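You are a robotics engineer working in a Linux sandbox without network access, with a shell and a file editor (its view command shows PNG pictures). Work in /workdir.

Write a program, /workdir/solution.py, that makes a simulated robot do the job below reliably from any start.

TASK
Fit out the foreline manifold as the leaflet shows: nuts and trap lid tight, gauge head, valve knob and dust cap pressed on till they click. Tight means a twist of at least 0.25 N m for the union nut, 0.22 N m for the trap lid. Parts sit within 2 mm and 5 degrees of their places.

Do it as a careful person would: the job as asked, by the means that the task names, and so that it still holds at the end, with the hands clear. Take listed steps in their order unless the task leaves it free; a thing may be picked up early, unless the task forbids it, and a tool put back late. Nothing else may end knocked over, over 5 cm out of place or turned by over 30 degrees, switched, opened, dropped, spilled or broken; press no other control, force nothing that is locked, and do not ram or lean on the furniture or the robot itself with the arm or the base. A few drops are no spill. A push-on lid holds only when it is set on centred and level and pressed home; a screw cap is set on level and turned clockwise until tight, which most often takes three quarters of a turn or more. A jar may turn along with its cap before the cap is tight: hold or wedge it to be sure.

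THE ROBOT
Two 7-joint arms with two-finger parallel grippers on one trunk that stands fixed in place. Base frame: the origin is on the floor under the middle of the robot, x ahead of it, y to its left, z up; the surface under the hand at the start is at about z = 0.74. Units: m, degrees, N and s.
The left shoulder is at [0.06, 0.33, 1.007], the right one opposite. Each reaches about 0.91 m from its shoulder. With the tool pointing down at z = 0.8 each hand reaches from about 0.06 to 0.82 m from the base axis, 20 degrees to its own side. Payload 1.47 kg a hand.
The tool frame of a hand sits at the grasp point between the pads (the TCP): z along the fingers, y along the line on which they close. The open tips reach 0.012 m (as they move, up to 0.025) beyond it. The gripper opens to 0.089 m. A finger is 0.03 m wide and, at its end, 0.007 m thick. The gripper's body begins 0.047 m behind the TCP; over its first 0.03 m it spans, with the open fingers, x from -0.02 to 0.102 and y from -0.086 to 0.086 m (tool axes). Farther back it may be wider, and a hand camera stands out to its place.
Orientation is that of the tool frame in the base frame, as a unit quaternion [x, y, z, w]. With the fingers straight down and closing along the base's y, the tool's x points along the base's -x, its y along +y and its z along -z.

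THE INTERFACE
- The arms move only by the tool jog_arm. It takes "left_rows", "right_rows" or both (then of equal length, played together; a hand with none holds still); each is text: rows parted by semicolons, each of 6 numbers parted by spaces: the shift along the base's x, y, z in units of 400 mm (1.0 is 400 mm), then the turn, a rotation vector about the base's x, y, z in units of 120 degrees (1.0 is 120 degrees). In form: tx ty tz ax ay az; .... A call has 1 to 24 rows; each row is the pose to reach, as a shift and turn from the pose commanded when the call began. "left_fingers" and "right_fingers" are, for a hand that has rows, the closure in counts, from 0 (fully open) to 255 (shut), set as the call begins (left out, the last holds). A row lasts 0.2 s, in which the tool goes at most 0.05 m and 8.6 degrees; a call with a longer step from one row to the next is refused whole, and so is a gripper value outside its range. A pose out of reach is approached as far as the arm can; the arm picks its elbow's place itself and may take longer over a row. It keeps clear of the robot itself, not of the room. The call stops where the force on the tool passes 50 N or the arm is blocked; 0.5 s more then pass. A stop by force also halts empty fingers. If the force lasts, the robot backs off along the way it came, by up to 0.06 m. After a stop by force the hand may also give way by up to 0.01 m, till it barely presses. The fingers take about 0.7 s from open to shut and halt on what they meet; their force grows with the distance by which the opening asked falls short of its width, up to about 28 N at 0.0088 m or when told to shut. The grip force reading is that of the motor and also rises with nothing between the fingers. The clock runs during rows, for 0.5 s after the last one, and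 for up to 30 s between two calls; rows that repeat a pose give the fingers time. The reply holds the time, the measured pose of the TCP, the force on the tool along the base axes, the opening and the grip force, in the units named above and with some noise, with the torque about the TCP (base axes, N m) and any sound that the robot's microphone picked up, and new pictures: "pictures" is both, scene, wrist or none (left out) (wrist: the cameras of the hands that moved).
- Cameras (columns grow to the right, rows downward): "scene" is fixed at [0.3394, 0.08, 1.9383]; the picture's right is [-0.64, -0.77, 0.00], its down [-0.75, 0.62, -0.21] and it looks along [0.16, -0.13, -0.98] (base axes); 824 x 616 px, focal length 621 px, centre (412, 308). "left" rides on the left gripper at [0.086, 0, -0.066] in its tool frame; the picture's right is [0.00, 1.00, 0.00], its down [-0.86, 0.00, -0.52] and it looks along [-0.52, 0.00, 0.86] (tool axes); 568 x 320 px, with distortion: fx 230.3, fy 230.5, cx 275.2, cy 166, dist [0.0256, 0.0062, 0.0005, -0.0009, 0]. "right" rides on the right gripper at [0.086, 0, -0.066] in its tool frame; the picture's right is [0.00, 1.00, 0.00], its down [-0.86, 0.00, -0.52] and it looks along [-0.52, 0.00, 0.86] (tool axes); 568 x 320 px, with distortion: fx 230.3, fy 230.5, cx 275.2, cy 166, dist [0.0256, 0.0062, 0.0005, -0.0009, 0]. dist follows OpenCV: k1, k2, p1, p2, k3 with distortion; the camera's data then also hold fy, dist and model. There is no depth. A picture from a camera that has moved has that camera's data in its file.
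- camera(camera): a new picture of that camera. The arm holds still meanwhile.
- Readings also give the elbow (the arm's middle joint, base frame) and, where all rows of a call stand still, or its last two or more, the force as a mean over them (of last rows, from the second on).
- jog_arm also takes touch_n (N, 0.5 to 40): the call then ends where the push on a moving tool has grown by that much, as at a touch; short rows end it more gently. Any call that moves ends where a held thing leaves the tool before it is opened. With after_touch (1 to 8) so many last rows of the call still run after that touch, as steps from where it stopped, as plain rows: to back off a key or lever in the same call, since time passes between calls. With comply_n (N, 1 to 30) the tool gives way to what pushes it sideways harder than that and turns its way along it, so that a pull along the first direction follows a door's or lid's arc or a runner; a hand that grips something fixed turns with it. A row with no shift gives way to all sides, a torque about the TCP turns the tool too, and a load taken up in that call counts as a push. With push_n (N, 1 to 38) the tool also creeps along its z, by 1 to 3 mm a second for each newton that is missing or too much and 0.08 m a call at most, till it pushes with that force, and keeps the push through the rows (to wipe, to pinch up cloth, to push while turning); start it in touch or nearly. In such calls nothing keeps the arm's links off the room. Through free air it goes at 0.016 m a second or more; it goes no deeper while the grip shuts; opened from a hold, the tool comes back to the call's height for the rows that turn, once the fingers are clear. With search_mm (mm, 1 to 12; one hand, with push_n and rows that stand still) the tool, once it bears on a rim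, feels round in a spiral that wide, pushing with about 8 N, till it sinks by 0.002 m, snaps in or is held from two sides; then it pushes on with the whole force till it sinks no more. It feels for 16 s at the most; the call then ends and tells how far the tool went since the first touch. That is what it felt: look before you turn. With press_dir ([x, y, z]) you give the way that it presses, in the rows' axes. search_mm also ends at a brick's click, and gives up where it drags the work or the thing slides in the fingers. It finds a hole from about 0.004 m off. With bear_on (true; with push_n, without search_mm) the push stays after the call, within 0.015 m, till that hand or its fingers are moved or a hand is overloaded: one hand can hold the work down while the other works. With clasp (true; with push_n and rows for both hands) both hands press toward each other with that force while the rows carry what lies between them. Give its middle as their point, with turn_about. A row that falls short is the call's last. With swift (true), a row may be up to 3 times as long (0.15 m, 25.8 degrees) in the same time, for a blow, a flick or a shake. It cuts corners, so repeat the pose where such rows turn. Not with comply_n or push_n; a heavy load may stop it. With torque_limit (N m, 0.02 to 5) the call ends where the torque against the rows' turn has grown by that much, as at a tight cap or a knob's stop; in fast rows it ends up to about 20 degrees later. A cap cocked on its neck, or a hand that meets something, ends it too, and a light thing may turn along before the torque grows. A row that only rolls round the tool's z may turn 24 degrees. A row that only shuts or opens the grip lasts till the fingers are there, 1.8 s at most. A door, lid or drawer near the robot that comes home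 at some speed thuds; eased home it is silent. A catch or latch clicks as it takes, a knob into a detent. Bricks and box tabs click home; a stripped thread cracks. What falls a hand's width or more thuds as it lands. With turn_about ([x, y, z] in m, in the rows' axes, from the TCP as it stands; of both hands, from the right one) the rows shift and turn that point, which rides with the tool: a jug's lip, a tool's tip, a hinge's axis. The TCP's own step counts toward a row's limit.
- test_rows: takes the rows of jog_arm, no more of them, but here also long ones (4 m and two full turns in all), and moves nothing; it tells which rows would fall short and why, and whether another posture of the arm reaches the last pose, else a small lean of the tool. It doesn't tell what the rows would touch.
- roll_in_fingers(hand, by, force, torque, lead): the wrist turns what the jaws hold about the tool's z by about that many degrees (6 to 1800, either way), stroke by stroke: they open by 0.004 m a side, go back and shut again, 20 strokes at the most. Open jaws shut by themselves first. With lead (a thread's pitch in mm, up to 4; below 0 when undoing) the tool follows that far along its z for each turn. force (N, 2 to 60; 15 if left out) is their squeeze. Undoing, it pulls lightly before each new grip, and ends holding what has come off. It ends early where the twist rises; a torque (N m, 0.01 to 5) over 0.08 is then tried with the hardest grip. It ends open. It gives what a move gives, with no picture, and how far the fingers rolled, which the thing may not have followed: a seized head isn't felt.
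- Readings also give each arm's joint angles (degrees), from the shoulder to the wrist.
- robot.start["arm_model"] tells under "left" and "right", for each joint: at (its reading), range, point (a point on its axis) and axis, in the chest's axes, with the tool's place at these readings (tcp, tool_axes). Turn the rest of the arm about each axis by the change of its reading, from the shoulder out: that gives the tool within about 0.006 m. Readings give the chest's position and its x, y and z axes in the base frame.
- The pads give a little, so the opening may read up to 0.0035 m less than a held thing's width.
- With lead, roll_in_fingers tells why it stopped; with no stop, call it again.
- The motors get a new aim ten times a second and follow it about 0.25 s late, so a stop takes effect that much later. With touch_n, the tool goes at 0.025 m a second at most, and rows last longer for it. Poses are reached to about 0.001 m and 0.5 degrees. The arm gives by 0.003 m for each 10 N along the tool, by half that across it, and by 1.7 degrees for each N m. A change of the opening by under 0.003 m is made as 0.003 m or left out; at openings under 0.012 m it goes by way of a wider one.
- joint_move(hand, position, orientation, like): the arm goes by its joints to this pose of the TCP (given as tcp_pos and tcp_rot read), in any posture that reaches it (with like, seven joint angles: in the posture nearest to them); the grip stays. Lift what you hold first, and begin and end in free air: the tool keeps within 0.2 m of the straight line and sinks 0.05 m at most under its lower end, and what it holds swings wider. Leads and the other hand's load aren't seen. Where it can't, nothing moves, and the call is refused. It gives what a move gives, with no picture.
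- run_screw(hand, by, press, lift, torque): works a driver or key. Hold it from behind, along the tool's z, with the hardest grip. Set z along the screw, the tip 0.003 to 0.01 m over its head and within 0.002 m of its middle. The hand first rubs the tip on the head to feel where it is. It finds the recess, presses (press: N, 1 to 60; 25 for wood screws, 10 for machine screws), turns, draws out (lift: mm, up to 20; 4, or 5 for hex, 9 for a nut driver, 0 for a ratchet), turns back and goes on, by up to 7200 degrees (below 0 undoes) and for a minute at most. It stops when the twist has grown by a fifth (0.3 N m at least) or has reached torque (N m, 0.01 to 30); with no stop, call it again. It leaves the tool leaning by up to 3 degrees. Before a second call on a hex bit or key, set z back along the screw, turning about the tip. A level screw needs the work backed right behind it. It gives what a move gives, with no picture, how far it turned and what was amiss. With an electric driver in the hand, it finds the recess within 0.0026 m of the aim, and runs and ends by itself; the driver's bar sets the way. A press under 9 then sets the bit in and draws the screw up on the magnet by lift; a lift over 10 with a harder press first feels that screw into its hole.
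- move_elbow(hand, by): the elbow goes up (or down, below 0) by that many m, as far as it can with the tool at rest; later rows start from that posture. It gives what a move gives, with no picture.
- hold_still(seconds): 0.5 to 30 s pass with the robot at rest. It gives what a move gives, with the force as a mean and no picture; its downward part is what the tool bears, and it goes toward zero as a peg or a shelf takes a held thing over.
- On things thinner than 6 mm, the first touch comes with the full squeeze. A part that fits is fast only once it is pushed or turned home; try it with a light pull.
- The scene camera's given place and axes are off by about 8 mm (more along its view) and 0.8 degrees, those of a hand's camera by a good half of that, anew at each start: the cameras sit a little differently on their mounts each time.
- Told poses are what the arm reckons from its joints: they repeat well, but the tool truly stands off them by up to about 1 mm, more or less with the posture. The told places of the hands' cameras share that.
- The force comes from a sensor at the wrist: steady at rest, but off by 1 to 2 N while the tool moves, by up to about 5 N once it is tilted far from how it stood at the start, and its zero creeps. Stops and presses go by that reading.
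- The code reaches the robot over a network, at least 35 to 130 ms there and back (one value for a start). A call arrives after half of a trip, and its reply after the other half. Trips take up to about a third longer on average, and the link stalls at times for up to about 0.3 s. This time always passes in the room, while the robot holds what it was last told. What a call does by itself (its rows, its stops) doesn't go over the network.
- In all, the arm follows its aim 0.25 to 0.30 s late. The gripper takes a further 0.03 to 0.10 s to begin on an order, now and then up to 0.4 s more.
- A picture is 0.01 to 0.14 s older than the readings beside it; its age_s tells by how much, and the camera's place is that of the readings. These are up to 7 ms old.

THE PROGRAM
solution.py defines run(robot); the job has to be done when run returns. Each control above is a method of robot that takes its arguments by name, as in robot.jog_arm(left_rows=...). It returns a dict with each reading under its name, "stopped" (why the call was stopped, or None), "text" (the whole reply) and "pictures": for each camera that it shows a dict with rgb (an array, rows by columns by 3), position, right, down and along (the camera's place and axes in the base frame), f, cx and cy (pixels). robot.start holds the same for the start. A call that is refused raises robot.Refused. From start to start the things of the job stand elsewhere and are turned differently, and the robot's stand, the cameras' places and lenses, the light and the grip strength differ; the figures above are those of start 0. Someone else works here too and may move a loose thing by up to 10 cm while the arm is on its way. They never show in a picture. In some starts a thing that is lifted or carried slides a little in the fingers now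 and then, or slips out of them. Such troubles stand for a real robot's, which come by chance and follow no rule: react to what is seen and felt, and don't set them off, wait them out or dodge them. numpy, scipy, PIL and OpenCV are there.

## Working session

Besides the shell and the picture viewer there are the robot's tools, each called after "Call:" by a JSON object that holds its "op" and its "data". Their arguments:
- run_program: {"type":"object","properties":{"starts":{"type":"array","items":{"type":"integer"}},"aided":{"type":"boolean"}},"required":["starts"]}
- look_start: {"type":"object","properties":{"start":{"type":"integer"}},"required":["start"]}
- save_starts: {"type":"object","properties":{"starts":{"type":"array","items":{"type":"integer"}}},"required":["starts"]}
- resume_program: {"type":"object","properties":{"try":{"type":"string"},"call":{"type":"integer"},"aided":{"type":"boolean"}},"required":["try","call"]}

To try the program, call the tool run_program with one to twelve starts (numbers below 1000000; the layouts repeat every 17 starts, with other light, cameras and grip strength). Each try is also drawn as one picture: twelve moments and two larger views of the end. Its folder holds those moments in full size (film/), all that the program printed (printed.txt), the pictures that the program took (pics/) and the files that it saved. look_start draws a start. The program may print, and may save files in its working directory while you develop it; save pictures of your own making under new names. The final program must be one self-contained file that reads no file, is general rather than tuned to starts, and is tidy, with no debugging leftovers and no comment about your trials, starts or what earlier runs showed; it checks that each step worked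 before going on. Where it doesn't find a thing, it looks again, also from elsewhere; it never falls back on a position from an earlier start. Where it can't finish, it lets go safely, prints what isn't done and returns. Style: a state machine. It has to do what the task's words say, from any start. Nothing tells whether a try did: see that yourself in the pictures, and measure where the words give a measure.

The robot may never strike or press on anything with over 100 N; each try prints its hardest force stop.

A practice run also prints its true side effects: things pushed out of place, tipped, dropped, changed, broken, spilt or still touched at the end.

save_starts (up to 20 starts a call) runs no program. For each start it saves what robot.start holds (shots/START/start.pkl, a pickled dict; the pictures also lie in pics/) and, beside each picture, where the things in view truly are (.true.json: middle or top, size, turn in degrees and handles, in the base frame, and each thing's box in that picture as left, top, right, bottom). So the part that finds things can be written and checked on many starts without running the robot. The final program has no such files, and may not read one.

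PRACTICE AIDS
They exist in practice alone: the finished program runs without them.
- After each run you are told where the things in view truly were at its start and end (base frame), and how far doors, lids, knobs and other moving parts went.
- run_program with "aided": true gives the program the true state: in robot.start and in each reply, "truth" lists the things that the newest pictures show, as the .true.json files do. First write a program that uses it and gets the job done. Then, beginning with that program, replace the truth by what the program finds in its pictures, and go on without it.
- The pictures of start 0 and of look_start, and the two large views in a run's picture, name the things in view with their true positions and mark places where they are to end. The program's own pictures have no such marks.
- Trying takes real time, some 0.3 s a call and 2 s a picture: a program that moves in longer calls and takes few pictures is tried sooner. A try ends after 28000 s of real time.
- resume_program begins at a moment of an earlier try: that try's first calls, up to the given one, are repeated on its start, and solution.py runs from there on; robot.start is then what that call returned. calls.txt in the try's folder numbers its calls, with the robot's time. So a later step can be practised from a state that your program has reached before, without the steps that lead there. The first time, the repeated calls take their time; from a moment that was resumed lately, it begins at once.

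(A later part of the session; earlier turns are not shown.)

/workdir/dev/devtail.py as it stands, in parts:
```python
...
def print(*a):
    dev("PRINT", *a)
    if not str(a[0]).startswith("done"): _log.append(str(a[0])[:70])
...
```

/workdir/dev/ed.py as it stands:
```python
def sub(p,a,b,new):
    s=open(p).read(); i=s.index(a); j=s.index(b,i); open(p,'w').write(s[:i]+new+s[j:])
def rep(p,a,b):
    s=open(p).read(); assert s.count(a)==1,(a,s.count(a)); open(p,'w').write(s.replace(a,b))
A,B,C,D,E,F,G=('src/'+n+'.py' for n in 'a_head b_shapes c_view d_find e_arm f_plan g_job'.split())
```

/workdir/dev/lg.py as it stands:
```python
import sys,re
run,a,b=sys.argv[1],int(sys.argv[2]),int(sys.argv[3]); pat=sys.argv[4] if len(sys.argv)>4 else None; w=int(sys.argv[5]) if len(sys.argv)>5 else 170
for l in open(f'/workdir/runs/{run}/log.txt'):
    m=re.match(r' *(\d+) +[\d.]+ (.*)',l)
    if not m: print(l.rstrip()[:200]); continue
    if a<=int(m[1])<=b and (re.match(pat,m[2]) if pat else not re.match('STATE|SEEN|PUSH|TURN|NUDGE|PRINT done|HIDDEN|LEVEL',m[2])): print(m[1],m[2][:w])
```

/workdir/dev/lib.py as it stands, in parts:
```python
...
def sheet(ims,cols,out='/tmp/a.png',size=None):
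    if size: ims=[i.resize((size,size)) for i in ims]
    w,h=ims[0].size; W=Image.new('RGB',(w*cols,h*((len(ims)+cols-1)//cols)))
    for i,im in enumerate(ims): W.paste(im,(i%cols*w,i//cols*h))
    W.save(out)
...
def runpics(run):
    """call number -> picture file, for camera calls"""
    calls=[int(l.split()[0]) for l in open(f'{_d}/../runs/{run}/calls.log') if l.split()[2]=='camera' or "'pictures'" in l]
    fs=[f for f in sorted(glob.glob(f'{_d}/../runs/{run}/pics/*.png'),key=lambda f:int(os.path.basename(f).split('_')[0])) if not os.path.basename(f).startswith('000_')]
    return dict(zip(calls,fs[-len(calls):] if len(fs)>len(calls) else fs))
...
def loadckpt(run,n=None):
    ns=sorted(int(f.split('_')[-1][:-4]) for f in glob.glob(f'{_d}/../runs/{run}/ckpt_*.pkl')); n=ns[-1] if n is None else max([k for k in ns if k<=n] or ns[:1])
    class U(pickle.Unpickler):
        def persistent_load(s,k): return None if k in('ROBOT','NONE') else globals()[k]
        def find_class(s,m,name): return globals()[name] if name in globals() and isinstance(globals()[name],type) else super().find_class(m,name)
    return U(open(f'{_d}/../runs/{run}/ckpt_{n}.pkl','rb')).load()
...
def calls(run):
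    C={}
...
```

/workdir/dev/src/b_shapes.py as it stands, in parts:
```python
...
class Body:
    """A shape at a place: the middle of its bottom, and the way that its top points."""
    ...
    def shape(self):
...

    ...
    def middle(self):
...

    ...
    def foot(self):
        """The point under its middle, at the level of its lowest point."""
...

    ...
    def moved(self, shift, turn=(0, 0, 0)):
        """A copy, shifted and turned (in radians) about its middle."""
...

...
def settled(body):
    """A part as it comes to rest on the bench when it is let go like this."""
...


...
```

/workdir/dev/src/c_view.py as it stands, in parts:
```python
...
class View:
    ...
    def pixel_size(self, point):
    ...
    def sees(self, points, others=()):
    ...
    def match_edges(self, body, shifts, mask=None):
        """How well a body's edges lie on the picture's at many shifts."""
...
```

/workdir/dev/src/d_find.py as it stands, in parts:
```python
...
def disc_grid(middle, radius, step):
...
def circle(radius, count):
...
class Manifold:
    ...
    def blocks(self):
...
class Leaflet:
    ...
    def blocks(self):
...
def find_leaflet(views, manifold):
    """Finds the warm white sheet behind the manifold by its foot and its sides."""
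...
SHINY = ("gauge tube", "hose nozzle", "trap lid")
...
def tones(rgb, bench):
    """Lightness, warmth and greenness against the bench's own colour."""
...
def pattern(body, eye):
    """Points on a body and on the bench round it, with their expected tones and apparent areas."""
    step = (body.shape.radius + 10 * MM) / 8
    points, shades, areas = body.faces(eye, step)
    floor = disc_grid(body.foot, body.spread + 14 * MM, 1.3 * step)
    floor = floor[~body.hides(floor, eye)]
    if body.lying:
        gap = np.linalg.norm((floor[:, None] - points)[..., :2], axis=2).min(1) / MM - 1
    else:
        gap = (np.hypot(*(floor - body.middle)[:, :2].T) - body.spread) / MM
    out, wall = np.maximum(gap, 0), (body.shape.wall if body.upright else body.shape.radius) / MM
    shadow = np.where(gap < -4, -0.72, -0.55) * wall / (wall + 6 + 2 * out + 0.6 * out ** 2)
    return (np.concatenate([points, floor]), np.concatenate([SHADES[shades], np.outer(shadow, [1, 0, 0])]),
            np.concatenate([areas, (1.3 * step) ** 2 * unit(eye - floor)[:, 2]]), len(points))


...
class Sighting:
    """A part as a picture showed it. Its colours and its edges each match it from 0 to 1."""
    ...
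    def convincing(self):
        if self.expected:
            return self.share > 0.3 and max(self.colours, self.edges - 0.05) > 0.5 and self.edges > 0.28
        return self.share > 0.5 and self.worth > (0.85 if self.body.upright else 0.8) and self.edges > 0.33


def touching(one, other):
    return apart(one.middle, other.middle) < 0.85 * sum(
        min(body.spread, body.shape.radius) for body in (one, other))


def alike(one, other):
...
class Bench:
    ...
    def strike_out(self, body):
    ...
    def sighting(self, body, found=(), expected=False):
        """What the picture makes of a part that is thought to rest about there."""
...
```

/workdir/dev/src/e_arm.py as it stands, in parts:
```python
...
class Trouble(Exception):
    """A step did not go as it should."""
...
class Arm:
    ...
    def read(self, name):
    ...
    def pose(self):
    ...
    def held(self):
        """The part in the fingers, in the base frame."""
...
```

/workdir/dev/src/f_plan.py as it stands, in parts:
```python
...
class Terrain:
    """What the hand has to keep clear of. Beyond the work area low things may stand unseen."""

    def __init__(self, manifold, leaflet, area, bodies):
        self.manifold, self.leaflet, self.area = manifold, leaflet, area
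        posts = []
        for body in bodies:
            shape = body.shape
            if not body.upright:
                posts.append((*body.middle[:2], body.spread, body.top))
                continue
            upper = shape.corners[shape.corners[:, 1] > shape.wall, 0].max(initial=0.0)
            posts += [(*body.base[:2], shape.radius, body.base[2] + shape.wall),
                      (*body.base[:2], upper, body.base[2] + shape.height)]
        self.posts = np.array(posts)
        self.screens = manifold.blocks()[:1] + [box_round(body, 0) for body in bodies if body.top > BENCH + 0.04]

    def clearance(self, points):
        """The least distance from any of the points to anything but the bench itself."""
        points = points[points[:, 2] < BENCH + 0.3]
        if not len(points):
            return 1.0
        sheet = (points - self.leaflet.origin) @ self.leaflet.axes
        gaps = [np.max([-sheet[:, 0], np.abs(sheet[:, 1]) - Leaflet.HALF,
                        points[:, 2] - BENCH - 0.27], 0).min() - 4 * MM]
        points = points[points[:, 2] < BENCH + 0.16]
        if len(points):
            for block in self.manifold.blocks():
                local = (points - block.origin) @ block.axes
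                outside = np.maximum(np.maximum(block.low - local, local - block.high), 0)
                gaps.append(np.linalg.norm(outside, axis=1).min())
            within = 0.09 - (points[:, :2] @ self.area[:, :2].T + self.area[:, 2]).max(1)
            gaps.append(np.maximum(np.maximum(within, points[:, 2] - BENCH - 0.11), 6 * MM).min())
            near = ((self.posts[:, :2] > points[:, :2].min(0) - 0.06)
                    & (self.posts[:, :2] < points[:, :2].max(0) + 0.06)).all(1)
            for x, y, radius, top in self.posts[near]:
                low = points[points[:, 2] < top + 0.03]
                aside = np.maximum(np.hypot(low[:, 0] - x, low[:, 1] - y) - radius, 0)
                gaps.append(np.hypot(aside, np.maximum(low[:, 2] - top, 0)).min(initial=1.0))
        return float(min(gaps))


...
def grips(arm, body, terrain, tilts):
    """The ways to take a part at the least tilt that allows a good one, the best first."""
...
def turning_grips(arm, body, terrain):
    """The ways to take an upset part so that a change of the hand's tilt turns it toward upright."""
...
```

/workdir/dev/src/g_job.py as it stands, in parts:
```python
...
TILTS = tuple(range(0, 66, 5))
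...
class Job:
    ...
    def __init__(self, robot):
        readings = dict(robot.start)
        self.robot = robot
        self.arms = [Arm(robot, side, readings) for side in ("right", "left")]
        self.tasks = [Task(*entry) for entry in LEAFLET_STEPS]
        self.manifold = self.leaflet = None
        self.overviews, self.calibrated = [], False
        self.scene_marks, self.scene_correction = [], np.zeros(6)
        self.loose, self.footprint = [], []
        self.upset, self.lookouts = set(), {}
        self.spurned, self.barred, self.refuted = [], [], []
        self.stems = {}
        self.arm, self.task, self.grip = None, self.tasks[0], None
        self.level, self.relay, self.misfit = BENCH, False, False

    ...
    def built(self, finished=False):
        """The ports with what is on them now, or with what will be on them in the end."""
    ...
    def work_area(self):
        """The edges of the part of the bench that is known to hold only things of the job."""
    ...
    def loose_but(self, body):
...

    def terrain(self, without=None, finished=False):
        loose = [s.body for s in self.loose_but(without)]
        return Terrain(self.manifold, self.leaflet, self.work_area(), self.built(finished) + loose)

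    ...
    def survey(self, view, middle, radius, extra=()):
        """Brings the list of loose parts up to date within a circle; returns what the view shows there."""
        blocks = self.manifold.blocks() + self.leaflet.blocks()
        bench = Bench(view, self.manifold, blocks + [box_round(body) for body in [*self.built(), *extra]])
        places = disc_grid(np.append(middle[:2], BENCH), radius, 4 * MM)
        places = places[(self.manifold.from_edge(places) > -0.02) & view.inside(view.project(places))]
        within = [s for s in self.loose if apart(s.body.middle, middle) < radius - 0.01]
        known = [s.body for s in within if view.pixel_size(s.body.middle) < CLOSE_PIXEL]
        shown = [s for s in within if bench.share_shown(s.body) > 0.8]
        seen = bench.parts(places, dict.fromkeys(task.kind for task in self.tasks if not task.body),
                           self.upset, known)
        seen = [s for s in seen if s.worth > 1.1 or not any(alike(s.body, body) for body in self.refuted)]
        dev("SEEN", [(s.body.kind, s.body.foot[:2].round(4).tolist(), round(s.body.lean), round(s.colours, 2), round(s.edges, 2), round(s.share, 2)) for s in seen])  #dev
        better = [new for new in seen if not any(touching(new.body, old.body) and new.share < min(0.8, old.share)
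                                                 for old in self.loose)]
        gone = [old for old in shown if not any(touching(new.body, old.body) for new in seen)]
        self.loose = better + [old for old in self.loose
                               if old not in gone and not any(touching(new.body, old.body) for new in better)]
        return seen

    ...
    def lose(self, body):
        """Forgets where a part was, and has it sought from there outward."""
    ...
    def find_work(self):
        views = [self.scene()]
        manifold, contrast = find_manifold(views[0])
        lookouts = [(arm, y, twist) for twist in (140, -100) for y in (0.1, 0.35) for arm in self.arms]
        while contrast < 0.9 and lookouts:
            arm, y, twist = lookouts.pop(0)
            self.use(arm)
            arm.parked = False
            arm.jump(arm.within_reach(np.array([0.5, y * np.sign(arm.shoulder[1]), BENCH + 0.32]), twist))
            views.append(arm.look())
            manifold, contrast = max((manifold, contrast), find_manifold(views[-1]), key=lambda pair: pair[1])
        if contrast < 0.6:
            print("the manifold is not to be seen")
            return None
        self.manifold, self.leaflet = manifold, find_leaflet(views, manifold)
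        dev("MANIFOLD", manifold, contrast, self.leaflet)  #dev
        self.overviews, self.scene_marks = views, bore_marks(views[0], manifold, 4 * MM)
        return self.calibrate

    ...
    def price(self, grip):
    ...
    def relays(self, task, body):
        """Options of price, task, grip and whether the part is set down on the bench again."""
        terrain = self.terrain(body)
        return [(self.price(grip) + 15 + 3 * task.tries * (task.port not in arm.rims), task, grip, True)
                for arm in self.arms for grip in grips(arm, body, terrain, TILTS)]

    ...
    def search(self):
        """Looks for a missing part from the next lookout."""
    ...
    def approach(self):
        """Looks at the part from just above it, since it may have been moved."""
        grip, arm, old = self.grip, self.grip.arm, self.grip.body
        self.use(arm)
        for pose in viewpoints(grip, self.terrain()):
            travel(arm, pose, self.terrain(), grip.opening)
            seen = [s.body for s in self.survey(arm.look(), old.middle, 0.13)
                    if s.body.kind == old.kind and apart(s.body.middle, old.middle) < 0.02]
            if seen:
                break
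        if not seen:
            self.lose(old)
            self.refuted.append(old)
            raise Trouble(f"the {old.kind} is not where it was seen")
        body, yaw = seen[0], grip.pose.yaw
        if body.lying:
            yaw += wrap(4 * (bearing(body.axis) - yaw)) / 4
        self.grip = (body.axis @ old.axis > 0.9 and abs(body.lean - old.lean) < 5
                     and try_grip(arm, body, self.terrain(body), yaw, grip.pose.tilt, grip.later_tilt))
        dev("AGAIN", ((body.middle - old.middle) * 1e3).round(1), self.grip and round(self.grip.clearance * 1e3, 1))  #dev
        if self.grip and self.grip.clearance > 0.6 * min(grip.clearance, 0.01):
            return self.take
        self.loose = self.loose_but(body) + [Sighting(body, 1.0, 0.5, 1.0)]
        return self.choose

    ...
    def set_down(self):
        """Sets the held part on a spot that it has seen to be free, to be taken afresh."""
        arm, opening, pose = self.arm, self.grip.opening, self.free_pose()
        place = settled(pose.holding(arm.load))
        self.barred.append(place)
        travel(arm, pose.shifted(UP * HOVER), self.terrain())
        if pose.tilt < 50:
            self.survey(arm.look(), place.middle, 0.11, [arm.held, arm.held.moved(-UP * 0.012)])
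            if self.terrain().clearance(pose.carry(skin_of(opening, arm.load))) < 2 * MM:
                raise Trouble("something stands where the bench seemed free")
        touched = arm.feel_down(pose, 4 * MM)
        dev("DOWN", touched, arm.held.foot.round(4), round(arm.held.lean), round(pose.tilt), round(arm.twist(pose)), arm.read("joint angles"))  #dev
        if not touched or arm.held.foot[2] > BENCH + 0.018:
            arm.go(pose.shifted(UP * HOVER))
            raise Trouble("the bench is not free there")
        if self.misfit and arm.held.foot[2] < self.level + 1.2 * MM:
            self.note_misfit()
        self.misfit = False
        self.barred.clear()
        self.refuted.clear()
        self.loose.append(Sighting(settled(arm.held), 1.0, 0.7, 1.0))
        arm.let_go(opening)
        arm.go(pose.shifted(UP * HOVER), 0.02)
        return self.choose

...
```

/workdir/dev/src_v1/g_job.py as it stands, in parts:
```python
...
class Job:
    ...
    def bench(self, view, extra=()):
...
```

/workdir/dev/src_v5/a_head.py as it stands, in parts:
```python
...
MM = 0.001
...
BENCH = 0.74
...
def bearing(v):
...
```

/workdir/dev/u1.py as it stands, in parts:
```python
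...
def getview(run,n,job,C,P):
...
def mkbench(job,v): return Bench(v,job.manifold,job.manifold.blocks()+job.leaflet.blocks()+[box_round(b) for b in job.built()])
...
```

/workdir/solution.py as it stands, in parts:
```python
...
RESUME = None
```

View /tmp/b.png

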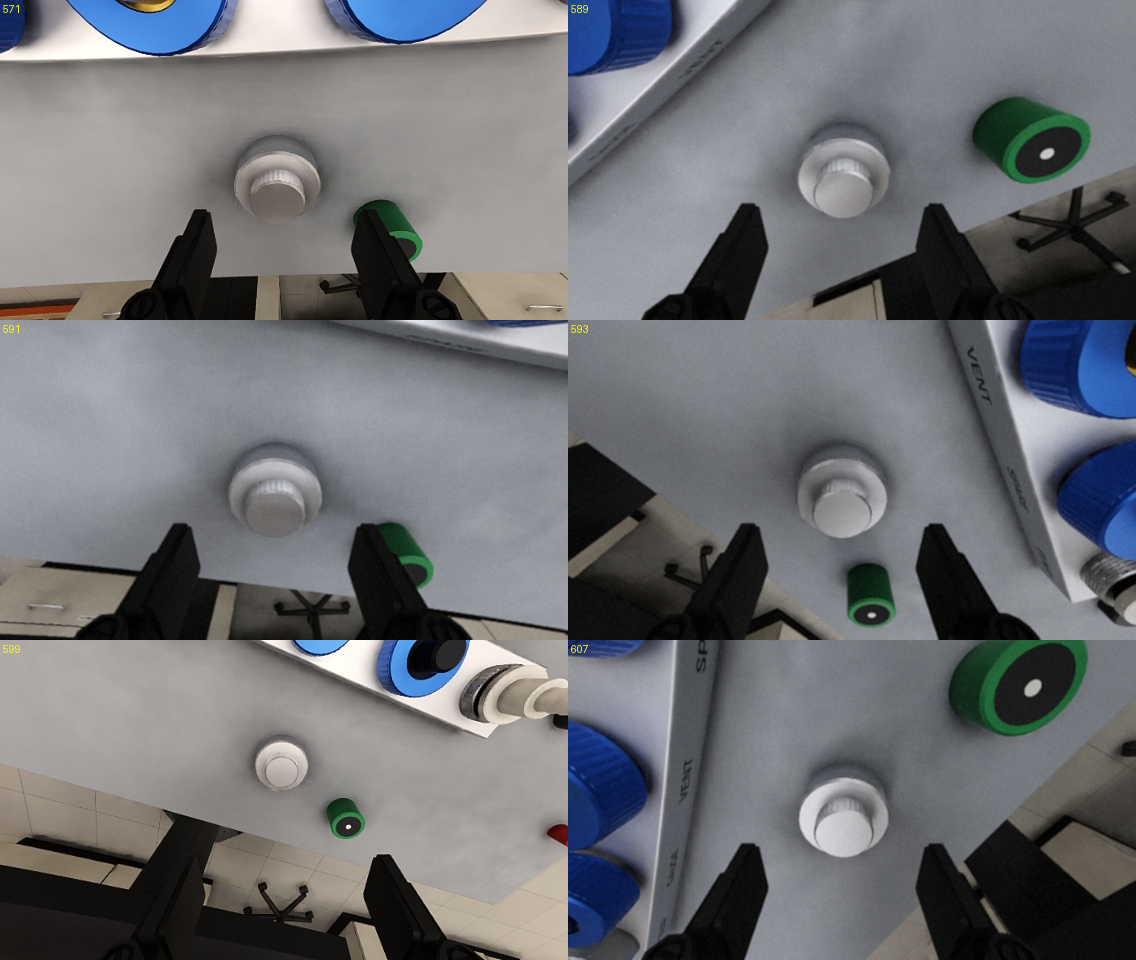

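View /tmp/a.png

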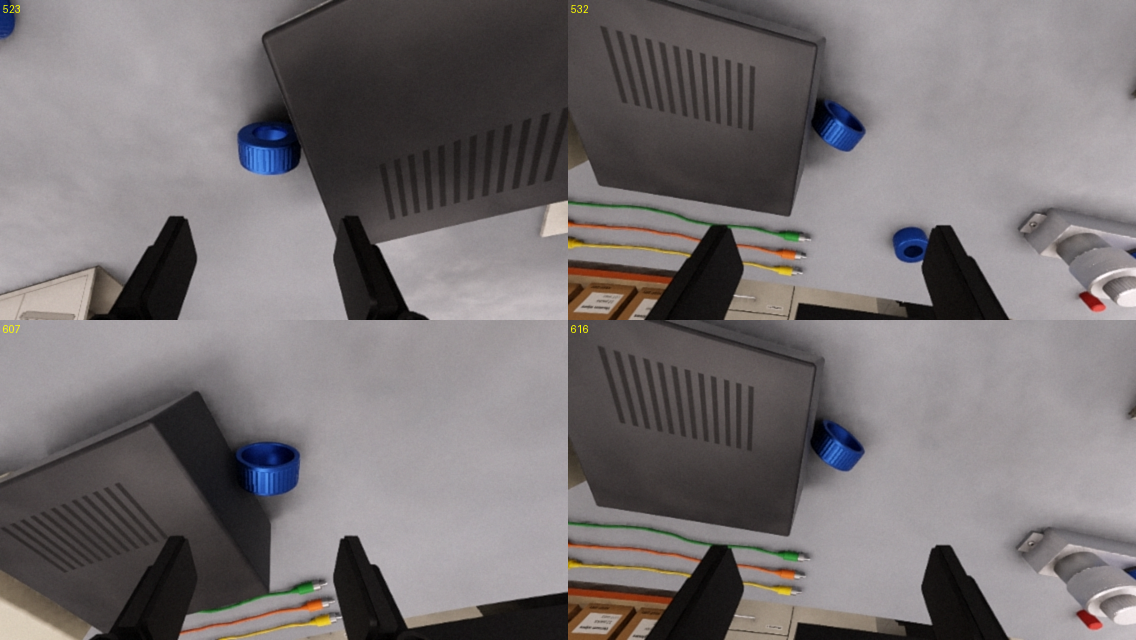

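```bash
cd /workdir/dev; cat > o6.py <<'E'
from u1 import *
def probe(run,kind,xy,ns):
    C,P=calls(run),runpics(run)
    for n in ns:
        job=loadckpt(run,n-1); v=getview(run,n,job,C,P); B=mkbench(job,v); b=Body(kind,np.array([*xy,BENCH])); s=B.sighting(b,expected=True)
        off=[B.sighting(b.moved(d),expected=True).edges for d in circle(0.02,4)]
        bare=[B.sighting(b.moved(d),expected=True).edges for d in circle(0.07,4)]
        sh=disc_grid(0,0.03,1*MM); m=v.match_edges(b,sh); k=m.argmax()
        print(run,n,'px %.2f'%(v.pixel_size(b.middle)*1e3),'col %.2f edges %.2f'%(s.colours,s.edges),((s.body.base-b.base)[:2]*1e3).round(1),'off',np.round(off,2),'bare',np.round(bare,2),'crest %.3f z %.1f'%(m[k],(m[k]-m.mean())/m.std()),(sh[k,:2]*1e3).round(0))
probe('026_start136','trap lid',(0.5627,-0.1649),[571])
probe('026_start136','trap lid',(0.5495,-0.1489),[589,591,593,599,607,609,611])
probe('026_start128','trap lid',(0.4498,-0.1068),[611,614,616,618,622,624,645])
E
python o6.py; for r in ../runs/02[456]_start*; do b=$(basename $r); python - $b <<'E'
import sys,re
L=open(f'../runs/{sys.argv[1]}/log.txt').read().splitlines(); out=[]
for i,l in enumerate(L):
    if ' AGAIN ' in l:
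        k=[x for x in L[:i] if ' CHOSE ' in x][-1]; kind=re.search(r'CHOSE (.*?) on the',k)[1]
        if kind in('trap lid','gauge tube','hose nozzle'):
            m=re.search(r"\('%s', \[.*?\], (\d+), ([0-9.]+), ([0-9.]+)"%kind,L[i-1]); out.append(kind[0]+m[3]) if m else 0
print(sys.argv[1][-3:],' '.join(out),end=' | ')
E
done
```

```text
026_start136 571 px 0.70 col 0.52 edges 0.45 [-0.  0.] off [0.1  0.12 0.18 0.11] bare [0.08 0.06 0.06 0.04] crest 0.123 z 12.4 [0. 0.]
026_start136 589 px 0.63 col 0.85 edges 0.25 [ 0.8 -0.6] off [0.14 0.12 0.12 0.12] bare [0.08 0.08 0.1  0.07] crest 0.093 z 11.1 [ 1. -1.]
026_start136 591 px 0.63 col 0.52 edges 0.32 [0.7 0.1] off [0.14 0.09 0.13 0.1 ] bare [0.07 0.06 0.11 0.09] crest 0.093 z 12.0 [1. 0.]
026_start136 593 px 0.64 col 0.87 edges 0.23 [0.9 1.9] off [0.11 0.14 0.13 0.13] bare [0.09 0.06 0.06 0.12] crest 0.061 z 7.3 [-1.  2.]
026_start136 599 px 1.12 col 0.92 edges 0.41 [ 0.8 -0.6] off [0.13 0.12 0.16 0.16] bare [0.06 0.05 0.07 0.08] crest 0.144 z 10.4 [1. 0.]
026_start136 607 px 0.64 col 0.94 edges 0.30 [ 0.4 -1.3] off [0.11 0.16 0.11 0.13] bare [0.09 0.07 0.09 0.09] crest 0.096 z 9.5 [ 0. -1.]
026_start136 609 px 0.63 col 0.99 edges 0.30 [-0.3 -1.5] off [0.15 0.14 0.1  0.13] bare [0.06 0.05 0.07 0.07] crest 0.075 z 7.7 [ 0. -1.]
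026_start136 611 px 0.63 col 0.71 edges 0.30 [-0.9 -1. ] off [0.12 0.11 0.13 0.11] bare [0.13 0.05 0.07 0.12] crest 0.091 z 11.8 [-1. -1.]
026_start128 611 px 0.69 col 0.76 edges 0.26 [-0.1  0.6] off [0.13 0.13 0.15 0.12] bare [0.13 0.09 0.1  0.11] crest 0.080 z 9.3 [0. 1.]
026_start128 614 px 0.69 col 0.65 edges 0.28 [1.1 1.4] off [0.14 0.12 0.13 0.15] bare [0.09 0.09 0.1  0.16] crest 0.077 z 8.9 [1. 1.]
026_start128 616 px 0.69 col 0.92 edges 0.31 [0.2 0.6] off [0.13 0.14 0.15 0.14] bare [0.1  0.1  0.12 0.09] crest 0.094 z 9.4 [0. 1.]
026_start128 618 px 1.13 col 0.99 edges 0.32 [1.6 1.2] off [0.14 0.15 0.14 0.17] bare [0.09 0.09 0.12 0.09] crest 0.122 z 8.3 [1. 2.]
026_start128 622 px 0.69 col 0.66 edges 0.31 [0.7 0.3] off [0.12 0.13 0.15 0.11] bare [0.1  0.11 0.11 0.1 ] crest 0.092 z 10.2 [1. 0.]
026_start128 624 px 0.70 col 0.52 edges 0.31 [1.1 1. ] off [0.12 0.12 0.14 0.12] bare [0.09 0.09 0.11 0.1 ] crest 0.092 z 10.9 [1. 1.]
026_start128 645 px 0.69 col 0.98 edges 0.31 [-0.2  0.5] off [0.11 0.14 0.13 0.11] bare [0.09 0.08 0.12 0.09] crest 0.114 z 10.0 [0. 2.]
100 h0.53 h0.5 g0.54 g0.6 t0.4 t0.49 | 101 g0.59 h0.48 h0.42 t0.42 t0.4 | 102 g0.47 g0.59 h0.48 h0.49 t0.38 t0.47 | 103 g0.63 h0.49 t0.44 t0.37 t0.4 | 104 g0.46 h0.4 t0.42 | 105 h0.51 g0.67 g0.34 t0.31 | 106 h0.52 h0.5 g0.48 g0.51 t0.41 t0.43 | 107 g0.39 h0.47 t0.38 t0.32 | 108 g0.58 h0.46 t0.46 | 109 g0.44 h0.49 t0.38 t0.42 | 110  | 111 t0.43 g0.58 h0.51 t0.4 | 112 h0.42 g0.54 g0.41 g0.43 t0.31 t0.35 | 113 g0.6 g0.57 h0.51 h0.52 g0.41 g0.47 g0.42 g0.45 g0.46 g0.42 g0.48 g0.45 g0.44 g0.45 g0.44 g0.45 g0.43 g0.44 | 114 g0.41 h0.35 t0.41 | 115 g0.63 h0.49 t0.4 t0.29 | 116 g0.42 h0.49 t0.3 | 117  | 118 g0.64 g0.51 h0.55 h0.48 t0.47 t0.32 | 119 g0.53 g0.62 h0.54 h0.51 t0.45 t0.41 | 120 g0.61 h0.39 t0.37 t0.4 | 121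 g0.46 h0.49 t0.45 | 122 h0.53 g0.62 g0.44 t0.36 | 127 g0.51 h0.48 t0.42 | 128 g0.55 h0.51 t0.42 t0.31 | 129 h0.4 g0.43 g0.44 t0.33 t0.32 | 130 g0.58 g0.63 h0.55 h0.51 t0.4 t0.47 | 131 g0.38 h0.31 t0.42 | 132 g0.58 h0.42 g0.44 g0.49 t0.35 t0.29 t0.45 t0.34 | 133 g0.44 h0.41 h0.37 h0.36 t0.28 | 134 h0.51 h0.53 g0.58 g0.54 t0.45 t0.43 | 135 g0.64 h0.53 h0.51 h0.5 h0.52 t0.51 t0.41 | 136 g0.52 g0.67 h0.52 h0.57 t0.45 | 137 g0.52 h0.44 t0.39 t0.31 | 138 g0.55 h0.38 t0.32 | 139 h0.5 g0.61 g0.46 t0.37 | 
```

```bash
cd /workdir/dev; python - <<'E'
from lib import *
ims=[]
for r in ('026_start131','026_start133','026_start128','026_start138'):
    P=runpics(r); n=min(k for k in P if 'scene' in P[k]); ims.append(Image.open(P[n]).convert('RGB').resize((660,494)))
sheet(ims,2)
E
```

```text
(no output)
```

View /tmp/a.png

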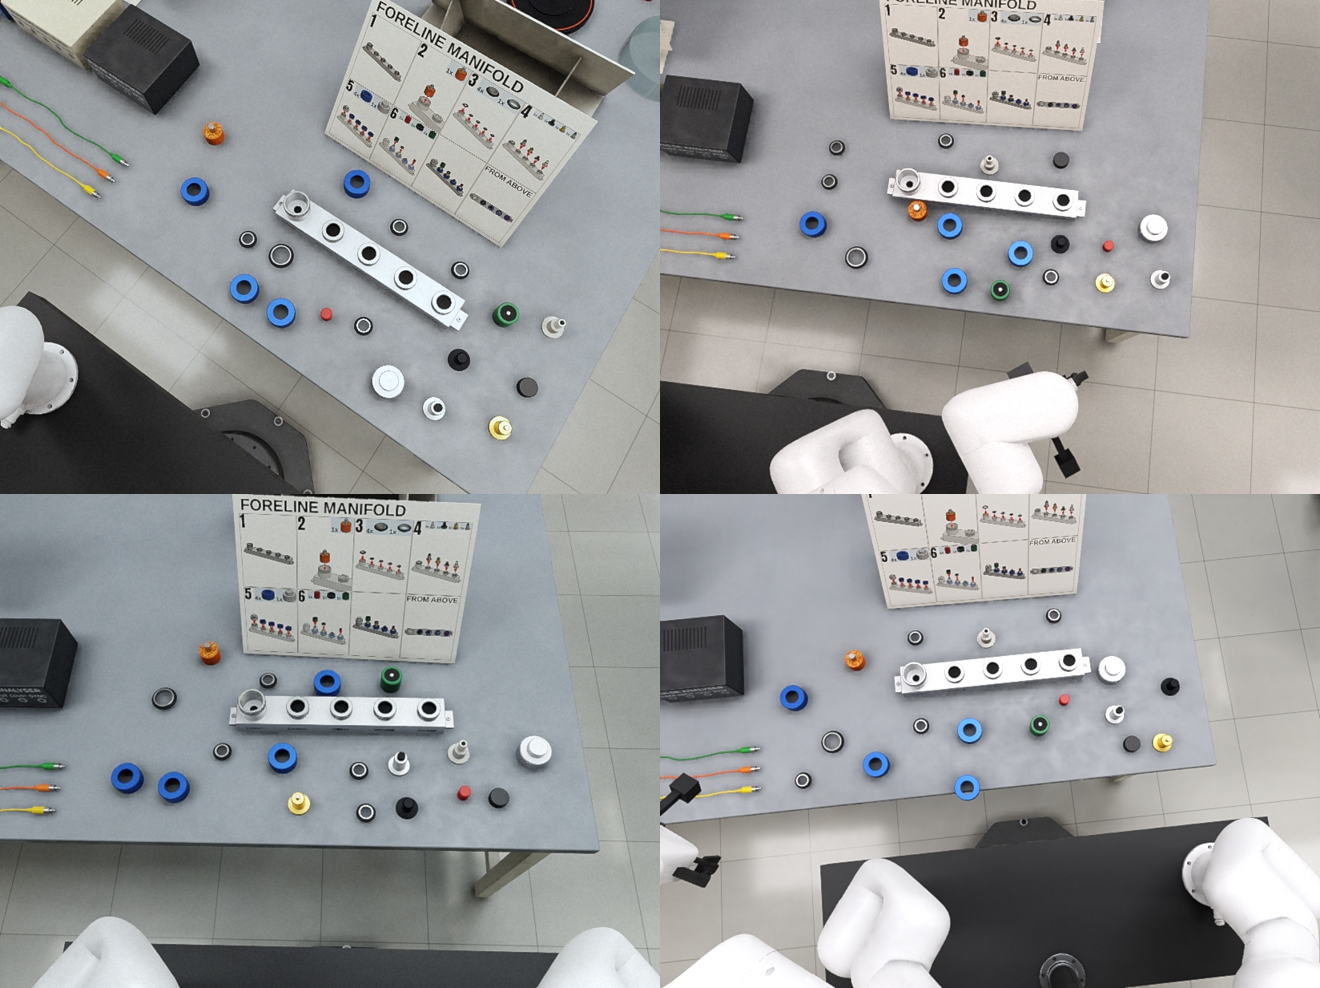

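```bash
cd /workdir/dev; cp -r src src_v6; cat > /tmp/e2.py <<'E'
from ed import *
sub(D,"        if self.expected:\n            return self.share > 0.3","\n\ndef touching",'''        if self.expected:
            return (self.share > 0.3 and max(self.colours, self.edges - 0.05) > 0.5
                    and self.edges > (0.2 if self.body.kind in SHINY else 0.28))
        return (self.share > 0.5 and self.worth > (0.85 if self.body.upright else 0.8)
                and self.edges > (0.25 if self.colours > 0.9 else 0.33))
''')
s=open(D).read()
s+='''

class Clutter:
    """Where large foreign things stand: stretches of the bench that pictures have shown only covered."""
    STEP, HEIGHT = 6 * MM, 0.11

    def __init__(self, manifold):
        self.corner = manifold.origin + [-0.23, -0.43, 0]
        self.floor = self.corner + np.moveaxis(np.mgrid[:100, :210, :1][..., 0], 0, -1) * self.STEP
        self.covered = np.zeros(self.floor.shape[:2], bool)
        self.bare, self.gaps = self.covered.copy(), np.ones(self.covered.shape)

    def note(self, bench):
        cells = bench.view.cells(self.floor)
        shown, oddness = bench.shown[cells] > 0, np.linalg.norm(bench.tones[cells], axis=-1)
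        self.covered |= shown & (oddness > 0.35)
        self.bare |= shown & (oddness < 0.2)
        large = ndimage.binary_opening(self.covered & ~self.bare, np.ones((12, 12)))
        self.gaps = (ndimage.distance_transform_edt(~large) - 0.5) * self.STEP if large.any() else np.ones(large.shape)

    def clearance(self, points):
        cells = (points - self.corner)[:, :2].T / self.STEP
        aside = ndimage.map_coordinates(self.gaps, cells, order=1, mode="nearest")
        return np.hypot(np.maximum(aside, 0), np.maximum(points[:, 2] - BENCH - self.HEIGHT, 0)).min()
'''
open(D,'w').write(s)
rep(F,'''    def __init__(self, manifold, leaflet, area, bodies):
        self.manifold, self.leaflet, self.area = manifold, leaflet, area
''','''    def __init__(self, manifold, leaflet, clutter, area, bodies):
        self.manifold, self.leaflet, self.clutter, self.area = manifold, leaflet, clutter, area
''')
rep(F,'''            gaps.append(np.maximum(np.maximum(within, points[:, 2] - BENCH - 0.11), 6 * MM).min())
''','''            gaps += [np.maximum(np.maximum(within, points[:, 2] - BENCH - Clutter.HEIGHT), 6 * MM).min(),
                     self.clutter.clearance(points)]
''')
rep(G,"Terrain(self.manifold, self.leaflet, self.work_area(), self.built(finished) + loose)","Terrain(self.manifold, self.leaflet, self.clutter, self.work_area(), self.built(finished) + loose)")
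rep(G,"self.manifold = self.leaflet = None","self.manifold = self.leaflet = self.clutter = None")
rep(G,"        self.manifold, self.leaflet = manifold, find_leaflet(views, manifold)\n","        self.manifold, self.leaflet, self.clutter = manifold, find_leaflet(views, manifold), Clutter(manifold)\n")
rep(G,"        seen = [s for s in seen if s.worth > 1.1 or","        self.clutter.note(bench)\n        seen = [s for s in seen if s.worth > 1.1 or")
rep(G,'''    def terrain(self, without=None, finished=False):''','''    def remember(self, body):
        self.loose = self.loose_but(body) + [Sighting(body, 1.0, 0.6, 1.0)]

    def terrain(self, without=None, finished=False):''')
sub(G,"            if seen:\n                break\n","        if body.lying:\n            yaw +=",'''            if seen:
                break
            self.remember(old)
        if not seen and sum(alike(old, body) for body in self.refuted) < 2:
            self.lose(old)
            self.refuted.append(old)
            raise Trouble(f"the {old.kind} is not where it was seen")
        body, yaw = seen[0] if seen else old, grip.pose.yaw
''')
rep(G,'''        """Looks at the part from just above it, since it may have been moved."""''','''        """Looks at the part from just above it, since it may have been moved.

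        If this camera misses it time and again where other views show it plainly, they are trusted.
        """''')
rep(G,"        self.loose = self.loose_but(body) + [Sighting(body, 1.0, 0.5, 1.0)]\n","        self.remember(body)\n")
rep(G,"        self.loose.append(Sighting(settled(arm.held), 1.0, 0.7, 1.0))\n","        self.remember(settled(arm.held))\n")
rep(G,'''        return [(self.price(grip) + 15 + 3 * task.tries * (task.port not in arm.rims), task, grip, True)
''','''        return [(self.price(grip) + 15 + 3 * task.tries * (body.upright and task.port not in arm.rims), task, grip, True)
''')
E
PYTHONPATH=. python /tmp/e2.py; cat > o7.py <<'E'
from u1 import *
ims=[]
for run in sys.argv[1:]:
    C,P=calls(run),runpics(run); job=loadckpt(run,1); K=Clutter(job.manifold)
    ns=[int(l.split()[0]) for l in open(f'../runs/{run}/log.txt') if ' SEEN ' in l[:20]]
    worst=9
    for i,n in enumerate(ns):
        m=max(k for k in P if k<=n) if i else min(k for k in P if 'scene' in P[k])
        job=loadckpt(run,n-1); v=getview(run,m,job,C,P)
        if 'scene' in P[m]: 
            for a in job.arms: a.readings=job.arms[0].readings
            v.screens=[b for a in job.arms for b in a.blocks()] if i==0 else []
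            if i: continue
        B=mkbench(job,v)
        for s in job.loose:
            if v.sees(s.body.middle[None]).all(): B.strike_out(s.body)
        K.note(B)
        inner=K.gaps[:60,:150].min(); worst=min(worst,inner)
        if i==0: first=K.gaps.copy()
    im=np.dstack([first<0,K.gaps<0,K.bare*0.4])*255; im=Image.fromarray(im[::-1,::-1].astype(np.uint8)).resize((420,200),0); ImageDraw.Draw(im).text((3,3),run,fill=(255,255,255)); ims.append(im)
    L=K.floor[K.gaps<0]-job.manifold.origin
    print(run,'inner gap %.3f'%worst,'box',L.min(0)[:2].round(3) if len(L) else None,L.max(0)[:2].round(3) if len(L) else None)
sheet(ims,3)
E
timeout 570 python o7.py 026_start131 026_start133 026_start128 026_start138 026_start136 025_start121 026_start129 026_start132 026_start134
```

```text
026_start131 inner gap 0.051 box [-0.008  0.518] [0.196 0.824]
026_start133 inner gap 0.057 box [0.004 0.524] [0.19  0.734]
026_start128 inner gap 0.057 box [-0.002  0.524] [0.172 0.692]
026_start138 inner gap 0.057 box [0.04  0.524] [0.196 0.71 ]
026_start136 inner gap 0.219 box [0.034 0.686] [0.196 0.824]
025_start121 inner gap 0.033 box [0.022 0.512] [0.184 0.776]
026_start129 inner gap 0.057 box [0.01  0.524] [0.142 0.632]
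026_start132 inner gap 1.000 box None None
026_start134 inner gap 0.063 box [-0.002  0.53 ] [0.19 0.71]
```

View /tmp/a.png

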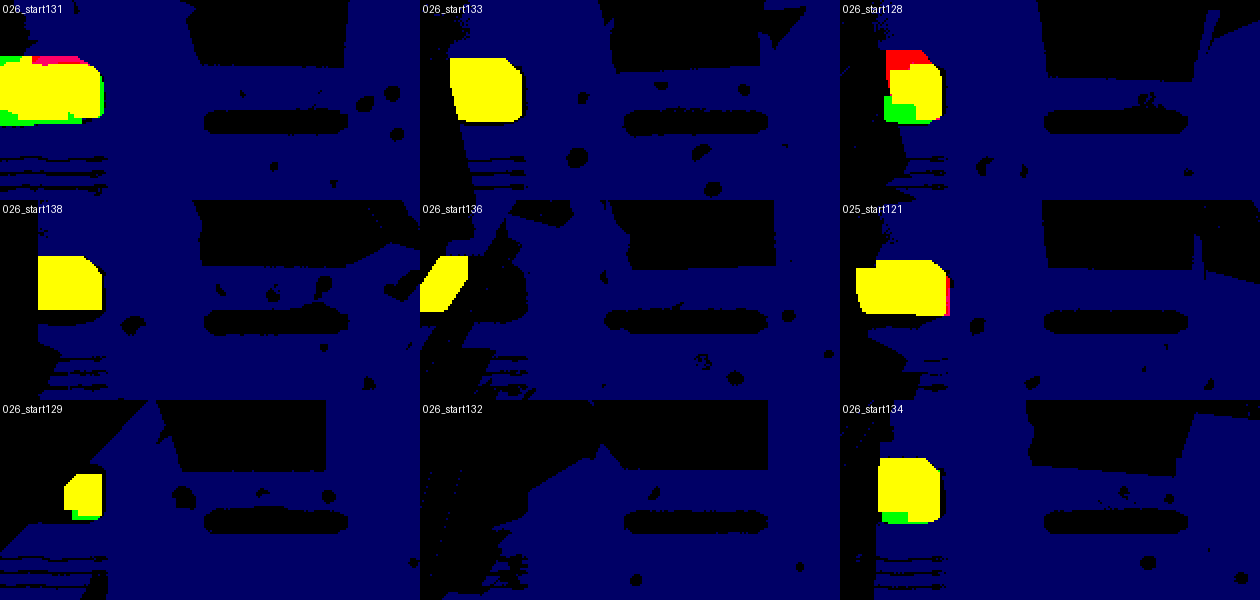

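```bash
cd /workdir/dev; cat > o8.py <<'E'
from u1 import *
run='026_start131'; C,P=calls(run),runpics(run); job=loadckpt(run,521); K=Clutter(job.manifold)
for m in [min(k for k in P if 'scene' in P[k])]+[k for k in P if 494<k<=521]:
    v=getview(run,m,job,C,P); B=mkbench(job,v)
    if 'scene' in P[m]: v.screens=[]
    for s in job.loose:
        if v.sees(s.body.middle[None]).all(): B.strike_out(s.body)
    K.note(B); L=K.floor[K.gaps<0]-job.manifold.origin; print(m,L.min(0).round(3))
job.clutter=K; body=[s.body for s in job.loose if s.body.lying][0]; print(body.middle-job.manifold.origin,bearing(body.axis),K.clearance(body.middle[None]))
T=job.terrain(body); task=[t for t in job.open_tasks][0]
for arm in job.arms:
    for g in turning_grips(arm,body,T)[:4]+[None]+grips(arm,body,T,TILTS)[:6]:
        print(arm.side,g and 'yaw %.0f tilt %.0f later %.0f clr %.1f cost %.1f w %.1f'%(g.pose.yaw,g.pose.tilt,g.later_tilt,g.clearance*1e3,g.cost,g.width*1e3))
E
python o8.py
```

```text
3 [0.01  0.542 0.   ]
496 [0.01  0.542 0.   ]
498 [0.01  0.542 0.   ]
501 [0.004 0.536 0.   ]
504 [0.004 0.536 0.   ]
508 [-0.002  0.536  0.   ]
511 [-0.002  0.536  0.   ]
521 [-0.002  0.536  0.   ]
[0.0873 0.5054 0.0259] 157.93783536801394 0.02768888493309116
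right None
left None
left yaw 428 tilt 40 later 40 clr 4.3 cost 44.3 w 24.0
left yaw 428 tilt 45 later 45 clr 3.7 cost 48.2 w 24.0
left yaw 428 tilt 50 later 50 clr 3.2 cost 52.0 w 24.0
left yaw 428 tilt 55 later 55 clr 3.0 cost 55.0 w 24.0
left yaw 428 tilt 60 later 60 clr 2.9 cost 56.8 w 24.0
left yaw 428 tilt 65 later 65 clr 3.1 cost 57.2 w 24.0
```

```bash
cd /workdir/dev; cat build.py; cat devtail.py | head -80; python lg.py 026_start133 0 2000 'PRINT set|CHOSE hose|SEAT hose|HELD hose|DOWN|AGAIN' 200 | grep -B4 -A6 'does not go on' | head -50; python lg.py 026_start135 0 2000 'PRINT set|CHOSE|SEAT|HELD|DOWN|AGAIN' 200 | grep -B4 -A2 'does not go on' | head -50;  python lg.py 026_start134 0 2000 'PRINT set|CHOSE|SEAT|HELD|DOWN|AGAIN|FELT' 200 | grep -B4 -A3 'does not go on' | head -50
```

```text
import glob,os,sys,base64,zlib
d=os.path.dirname(os.path.abspath(__file__))
s=''.join(open(f).read() for f in sorted(glob.glob(d+'/src/*.py')))
if len(sys.argv)>1:
    s+=open(d+'/devtail.py').read()
    r=None
    if len(sys.argv)>3: r=(int(sys.argv[3]),base64.b64encode(zlib.compress(open(f'{d}/../runs/{sys.argv[2]}/ckpt_{sys.argv[3]}.pkl','rb').read())).decode(),eval(sys.argv[4]) if len(sys.argv)>4 else {})
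    s+='RESUME = %r\n'%(r,)
    if os.environ.get('SAB'): s+=open(d+'/'+os.environ['SAB']).read()
else: s=''.join(l for l in s.splitlines(True) if not l.rstrip().endswith('#dev')).replace('def run(self, first=None):','def run(self):')
compile(s,'solution.py','exec'); open(d+'/../solution.py','w').write(s); print(s.count('\n'),'lines')


import builtins, pickle, time, traceback
_log = []; _state = {"t": 0.0, "n": 0}
np.set_printoptions(precision=4, suppress=True, linewidth=250, legacy="1.25")
def dev(*a):
    with open("log.txt", "a") as f: builtins.print("%4d %6.1f" % (_state["n"], _state["t"]), *a, file=f)
def print(*a):
    dev("PRINT", *a)
    if not str(a[0]).startswith("done"): _log.append(str(a[0])[:70])
class Proxy:
    def __init__(s, r): s.r = r; s.start = r.start; s.Refused = r.Refused
    def __getattr__(s, name):
        def call(**k):
            if time.time() - _state.setdefault("t0", time.time()) > LIMIT: raise RuntimeError("dev time limit")
            q = getattr(s.r, name)(**k); _state["n"] += 1; _state["t"] = q.get("t", _state["t"])
            h = "left" if "left_rows" in k else "right" if "right_rows" in k else k.get("hand")
            extra = [l for l in q["text"].split("\n") if not l.startswith(("left_", "right_", "chest", "t:", "left joints", "right joints", "truth", "taken"))]
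            with open("calls.log", "a") as f:
                builtins.print(_state["n"], _state["t"], name, {a: (b.count(";") + 1 if a.endswith("rows") else b) for a, b in k.items()},
                    *([q[h + "_" + n] for n in ("tcp_pos", "tcp_rot", "wrist_force", "wrist_torque", "grip_width", "joint angles", "elbow")] if h else []), extra or "", file=f)
            if q.get("truth"):
                with open("truth.log", "a") as f: builtins.print(_state["n"], [(t["name"], t["centre"], t.get("tilt")) for t in (q["truth"]["things"] if isinstance(q["truth"], dict) else q["truth"])], file=f)
            if any("heard" in l or "out of reach" in l for l in extra): dev("TEXT", extra)
            return q
        return call
import io, base64, zlib
class _P(pickle.Pickler):
    def persistent_id(s, o):
        if isinstance(o, Proxy): return "ROBOT"
        if isinstance(o, View): return "NONE"
        if isinstance(o, dict) and "rgb" in o: return "NONE"
        if isinstance(o, type) and o.__module__ == Job.__module__: return o.__name__
def checkpoint(job):
    with open("ckpt_%d.pkl" % _state["n"], "wb") as f: _P(f).dump(job)
def restore(data, robot):
    class U(pickle.Unpickler):
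        def persistent_load(s, k): return robot if k == "ROBOT" else None if k == "NONE" else globals()[k]
    return U(io.BytesIO(zlib.decompress(base64.b64decode(data)))).load()
SABOTAGE = None; LIMIT = 2700
def sabotage(job):
    if SABOTAGE: SABOTAGE(job)
def run(robot):
    robot = Proxy(robot); first = None; t0 = time.time()
    if RESUME:
        job = restore(RESUME[1], robot); _state["n"] = RESUME[0]; first = job.choose
        for k, v in RESUME[2].items(): job.__dict__.setdefault(k, v)
    else: job = Job(robot)
    try: job.run(first)
    except Exception: dev(traceback.format_exc()); _log.append(traceback.format_exc()[-300:])
    dev("REAL", time.time() - t0)
    builtins.print("done %d; " % sum(t.done for t in job.tasks), " | ".join([l for l in _log if not l.startswith("not done")][-5:]))
307 CHOSE hose nozzle on the pump port right [ 0.6966 -0.4271  0.74  ] lean 0 yaw 21 tilt 0 clr 6.6 cost 10.0  0
311 AGAIN [-0.2 -1.2  0. ] 6.5
317 HELD hose nozzle w 0.0238 [ 0.  -0.  34.9]
324 SEAT hose nozzle [0. 0.] depth 9.5 [-0.4 -0.2]
326 PRINT setback: the hose nozzle on the pump port does not go on
331 DOWN True [ 0.4998 -0.628   0.7448] 0 0 -80 [-11.5  29.4 -23.9 113.6  18.1  40.6  67.2]
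333 CHOSE hose nozzle on the pump port right [ 0.4998 -0.628   0.74  ] lean 0 yaw -114 tilt 0 clr 25.1 cost 3.8  0
335 AGAIN [ 0.4 -0.1  0. ] 24.8
340 HELD hose nozzle w 0.0238 [ 0.1  0.  34.4]
347 SEAT hose nozzle [0. 0.] depth 7.3 [ 0.1  -0.03]
349 PRINT setback: the hose nozzle on the pump port does not go on
354 DOWN True [ 0.4987 -0.6283  0.7425] 0 0 -80 [-10.7  29.7 -24.8 113.9  19.1  40.1  67. ]
356 CHOSE hose nozzle on the pump port right [ 0.4987 -0.6283  0.74  ] lean 0 yaw -114 tilt 0 clr 24.7 cost 3.8  0
358 AGAIN [ 0.2 -0.1  0. ] 24.7
363 HELD hose nozzle w 0.0238 [-0.2  0.1 34.9]
370 SEAT hose nozzle [0. 0.] depth 4.4 [0.54 0.28]
380 AGAIN [ 0.3 -0.3  0. ] 17.1
279 CHOSE blanking stopper on the spare port right [ 0.4805 -0.3187  0.74  ] lean 0 yaw 2 tilt 0 clr 18.5 cost 3.8  0
281 AGAIN [-0.1 -0.8  0. ] 18.7
286 HELD blanking stopper w 0.0195 [ 0.5  0.2 35.4]
291 SEAT blanking stopper [0. 0.] depth 9.7 [0.61 0.34]
293 PRINT setback: the blanking stopper on the spare port does not go on
298 DOWN True [ 0.5499 -0.0078  0.7445] 1 0 80 [ 20.9  36.6  14.3  99.3 -12.   45.6 -72.6]
300 CHOSE blanking stopper on the spare port right [ 0.5499 -0.0078  0.74  ] lean 0 yaw 113 tilt 0 clr 16.5 cost 3.8  0
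--
370 CHOSE hose nozzle on the pump port right [ 0.5495 -0.3137  0.74  ] lean 0 yaw 2 tilt 0 clr 22.9 cost 3.8  0
373 AGAIN [ 0.3 -0.   0. ] 23.0
378 HELD hose nozzle w 0.0235 [ 0.6 -0.1 35. ]
383 SEAT hose nozzle [0. 0.] depth 6.4 [ 0.41 -0.02]
385 PRINT setback: the hose nozzle on the pump port does not go on
390 DOWN True [ 0.5496 -0.3142  0.7417] 1 0 80 [ -6.   21.6   7.7 123.6  -4.4  35.5 -76.6]
392 CHOSE hose nozzle on the pump port right [ 0.5496 -0.3142  0.74  ] lean 0 yaw 82 tilt 0 clr 39.1 cost 3.8  0
394 AGAIN [-0.4 -0.2  0. ] 39.3
399 HELD hose nozzle w 0.0235 [ 1.  0. 35.]
404 SEAT hose nozzle [0. 0.] depth 7.5 [0.5  0.04]
406 PRINT setback: the hose nozzle on the pump port does not go on
411 DOWN True [ 0.5494 -0.3141  0.7429] 0 0 80 [ -7.9  21.4   9.6 124.1  -6.   35.  -75.9]
413 CHOSE hose nozzle on the pump port right [ 0.5494 -0.3141  0.74  ] lean 0 yaw 82 tilt 0 clr 39.1 cost 3.8  0
344 CHOSE blanking stopper on the spare port right [ 0.5999 -0.1911  0.74  ] lean 0 yaw -16 tilt 0 clr 8.2 cost 9.7  0
347 AGAIN [-0.2 -1.2  0. ] 9.7
352 HELD blanking stopper w 0.0196 [-0.3  0.1 35. ]
357 SEAT blanking stopper [0. 0.] depth 10.1 [0.25 0.23]
358 PRINT setback: the blanking stopper on the spare port does not go on
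363 DOWN True [ 0.5499 -0.03    0.7456] 0 0 80 [ 27.3  33.9   4.7 102.4  -3.7  44.  -77.6]
365 CHOSE blanking stopper on the spare port right [ 0.5499 -0.03    0.74  ] lean 0 yaw 111 tilt 0 clr 26.9 cost 3.8  0
367 AGAIN [-0.9  0.   0. ] 27.2
--
707 CHOSE gauge head on the gauge port left [ 0.5565 -0.1276  0.74  ] lean 0 yaw -63 tilt 0 clr 22.6 cost 3.9  0
710 AGAIN [-0.5 -0.5  0. ] 23.1
715 HELD gauge head w 0.0396 [-0.   0.1 33.8]
718 SEAT gauge head [0. 0.] depth 71.8 [-0.16 -0.83]
719 PRINT setback: the gauge head on the gauge port does not go on
723 DOWN True [0.6762 0.2758 0.7581] 0 0 -80 [  0.   40.3   6.3  89.5  -5.1  50.4 -76.9]
724 PRINT setback: the bench is not free there
727 DOWN True [0.5669 0.2759 0.758 ] 0 0 -80 [ -1.7  22.4   7.9 119.3  -4.7  38.4 -77.1]
```

```bash
cd /workdir/dev; cat > /tmp/e3.py <<'E'
from ed import *
rep(G,"arm.held.foot[2] > BENCH + 0.018:","arm.held.foot[2] > BENCH + 0.014 + 0.004 * len(self.barred):")
rep('devtail.py',"        for k, v in RESUME[2].items()","        job.__dict__.setdefault('clutter', Clutter(job.manifold))\n        for k, v in RESUME[2].items()")
E
PYTHONPATH=. python /tmp/e3.py; ls ../runs/026_start131 | grep 'ckpt_49'; python build.py dev 026_start131 494
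```

```text
ckpt_494.pkl
ckpt_496.pkl
ckpt_498.pkl
2467 lines
```

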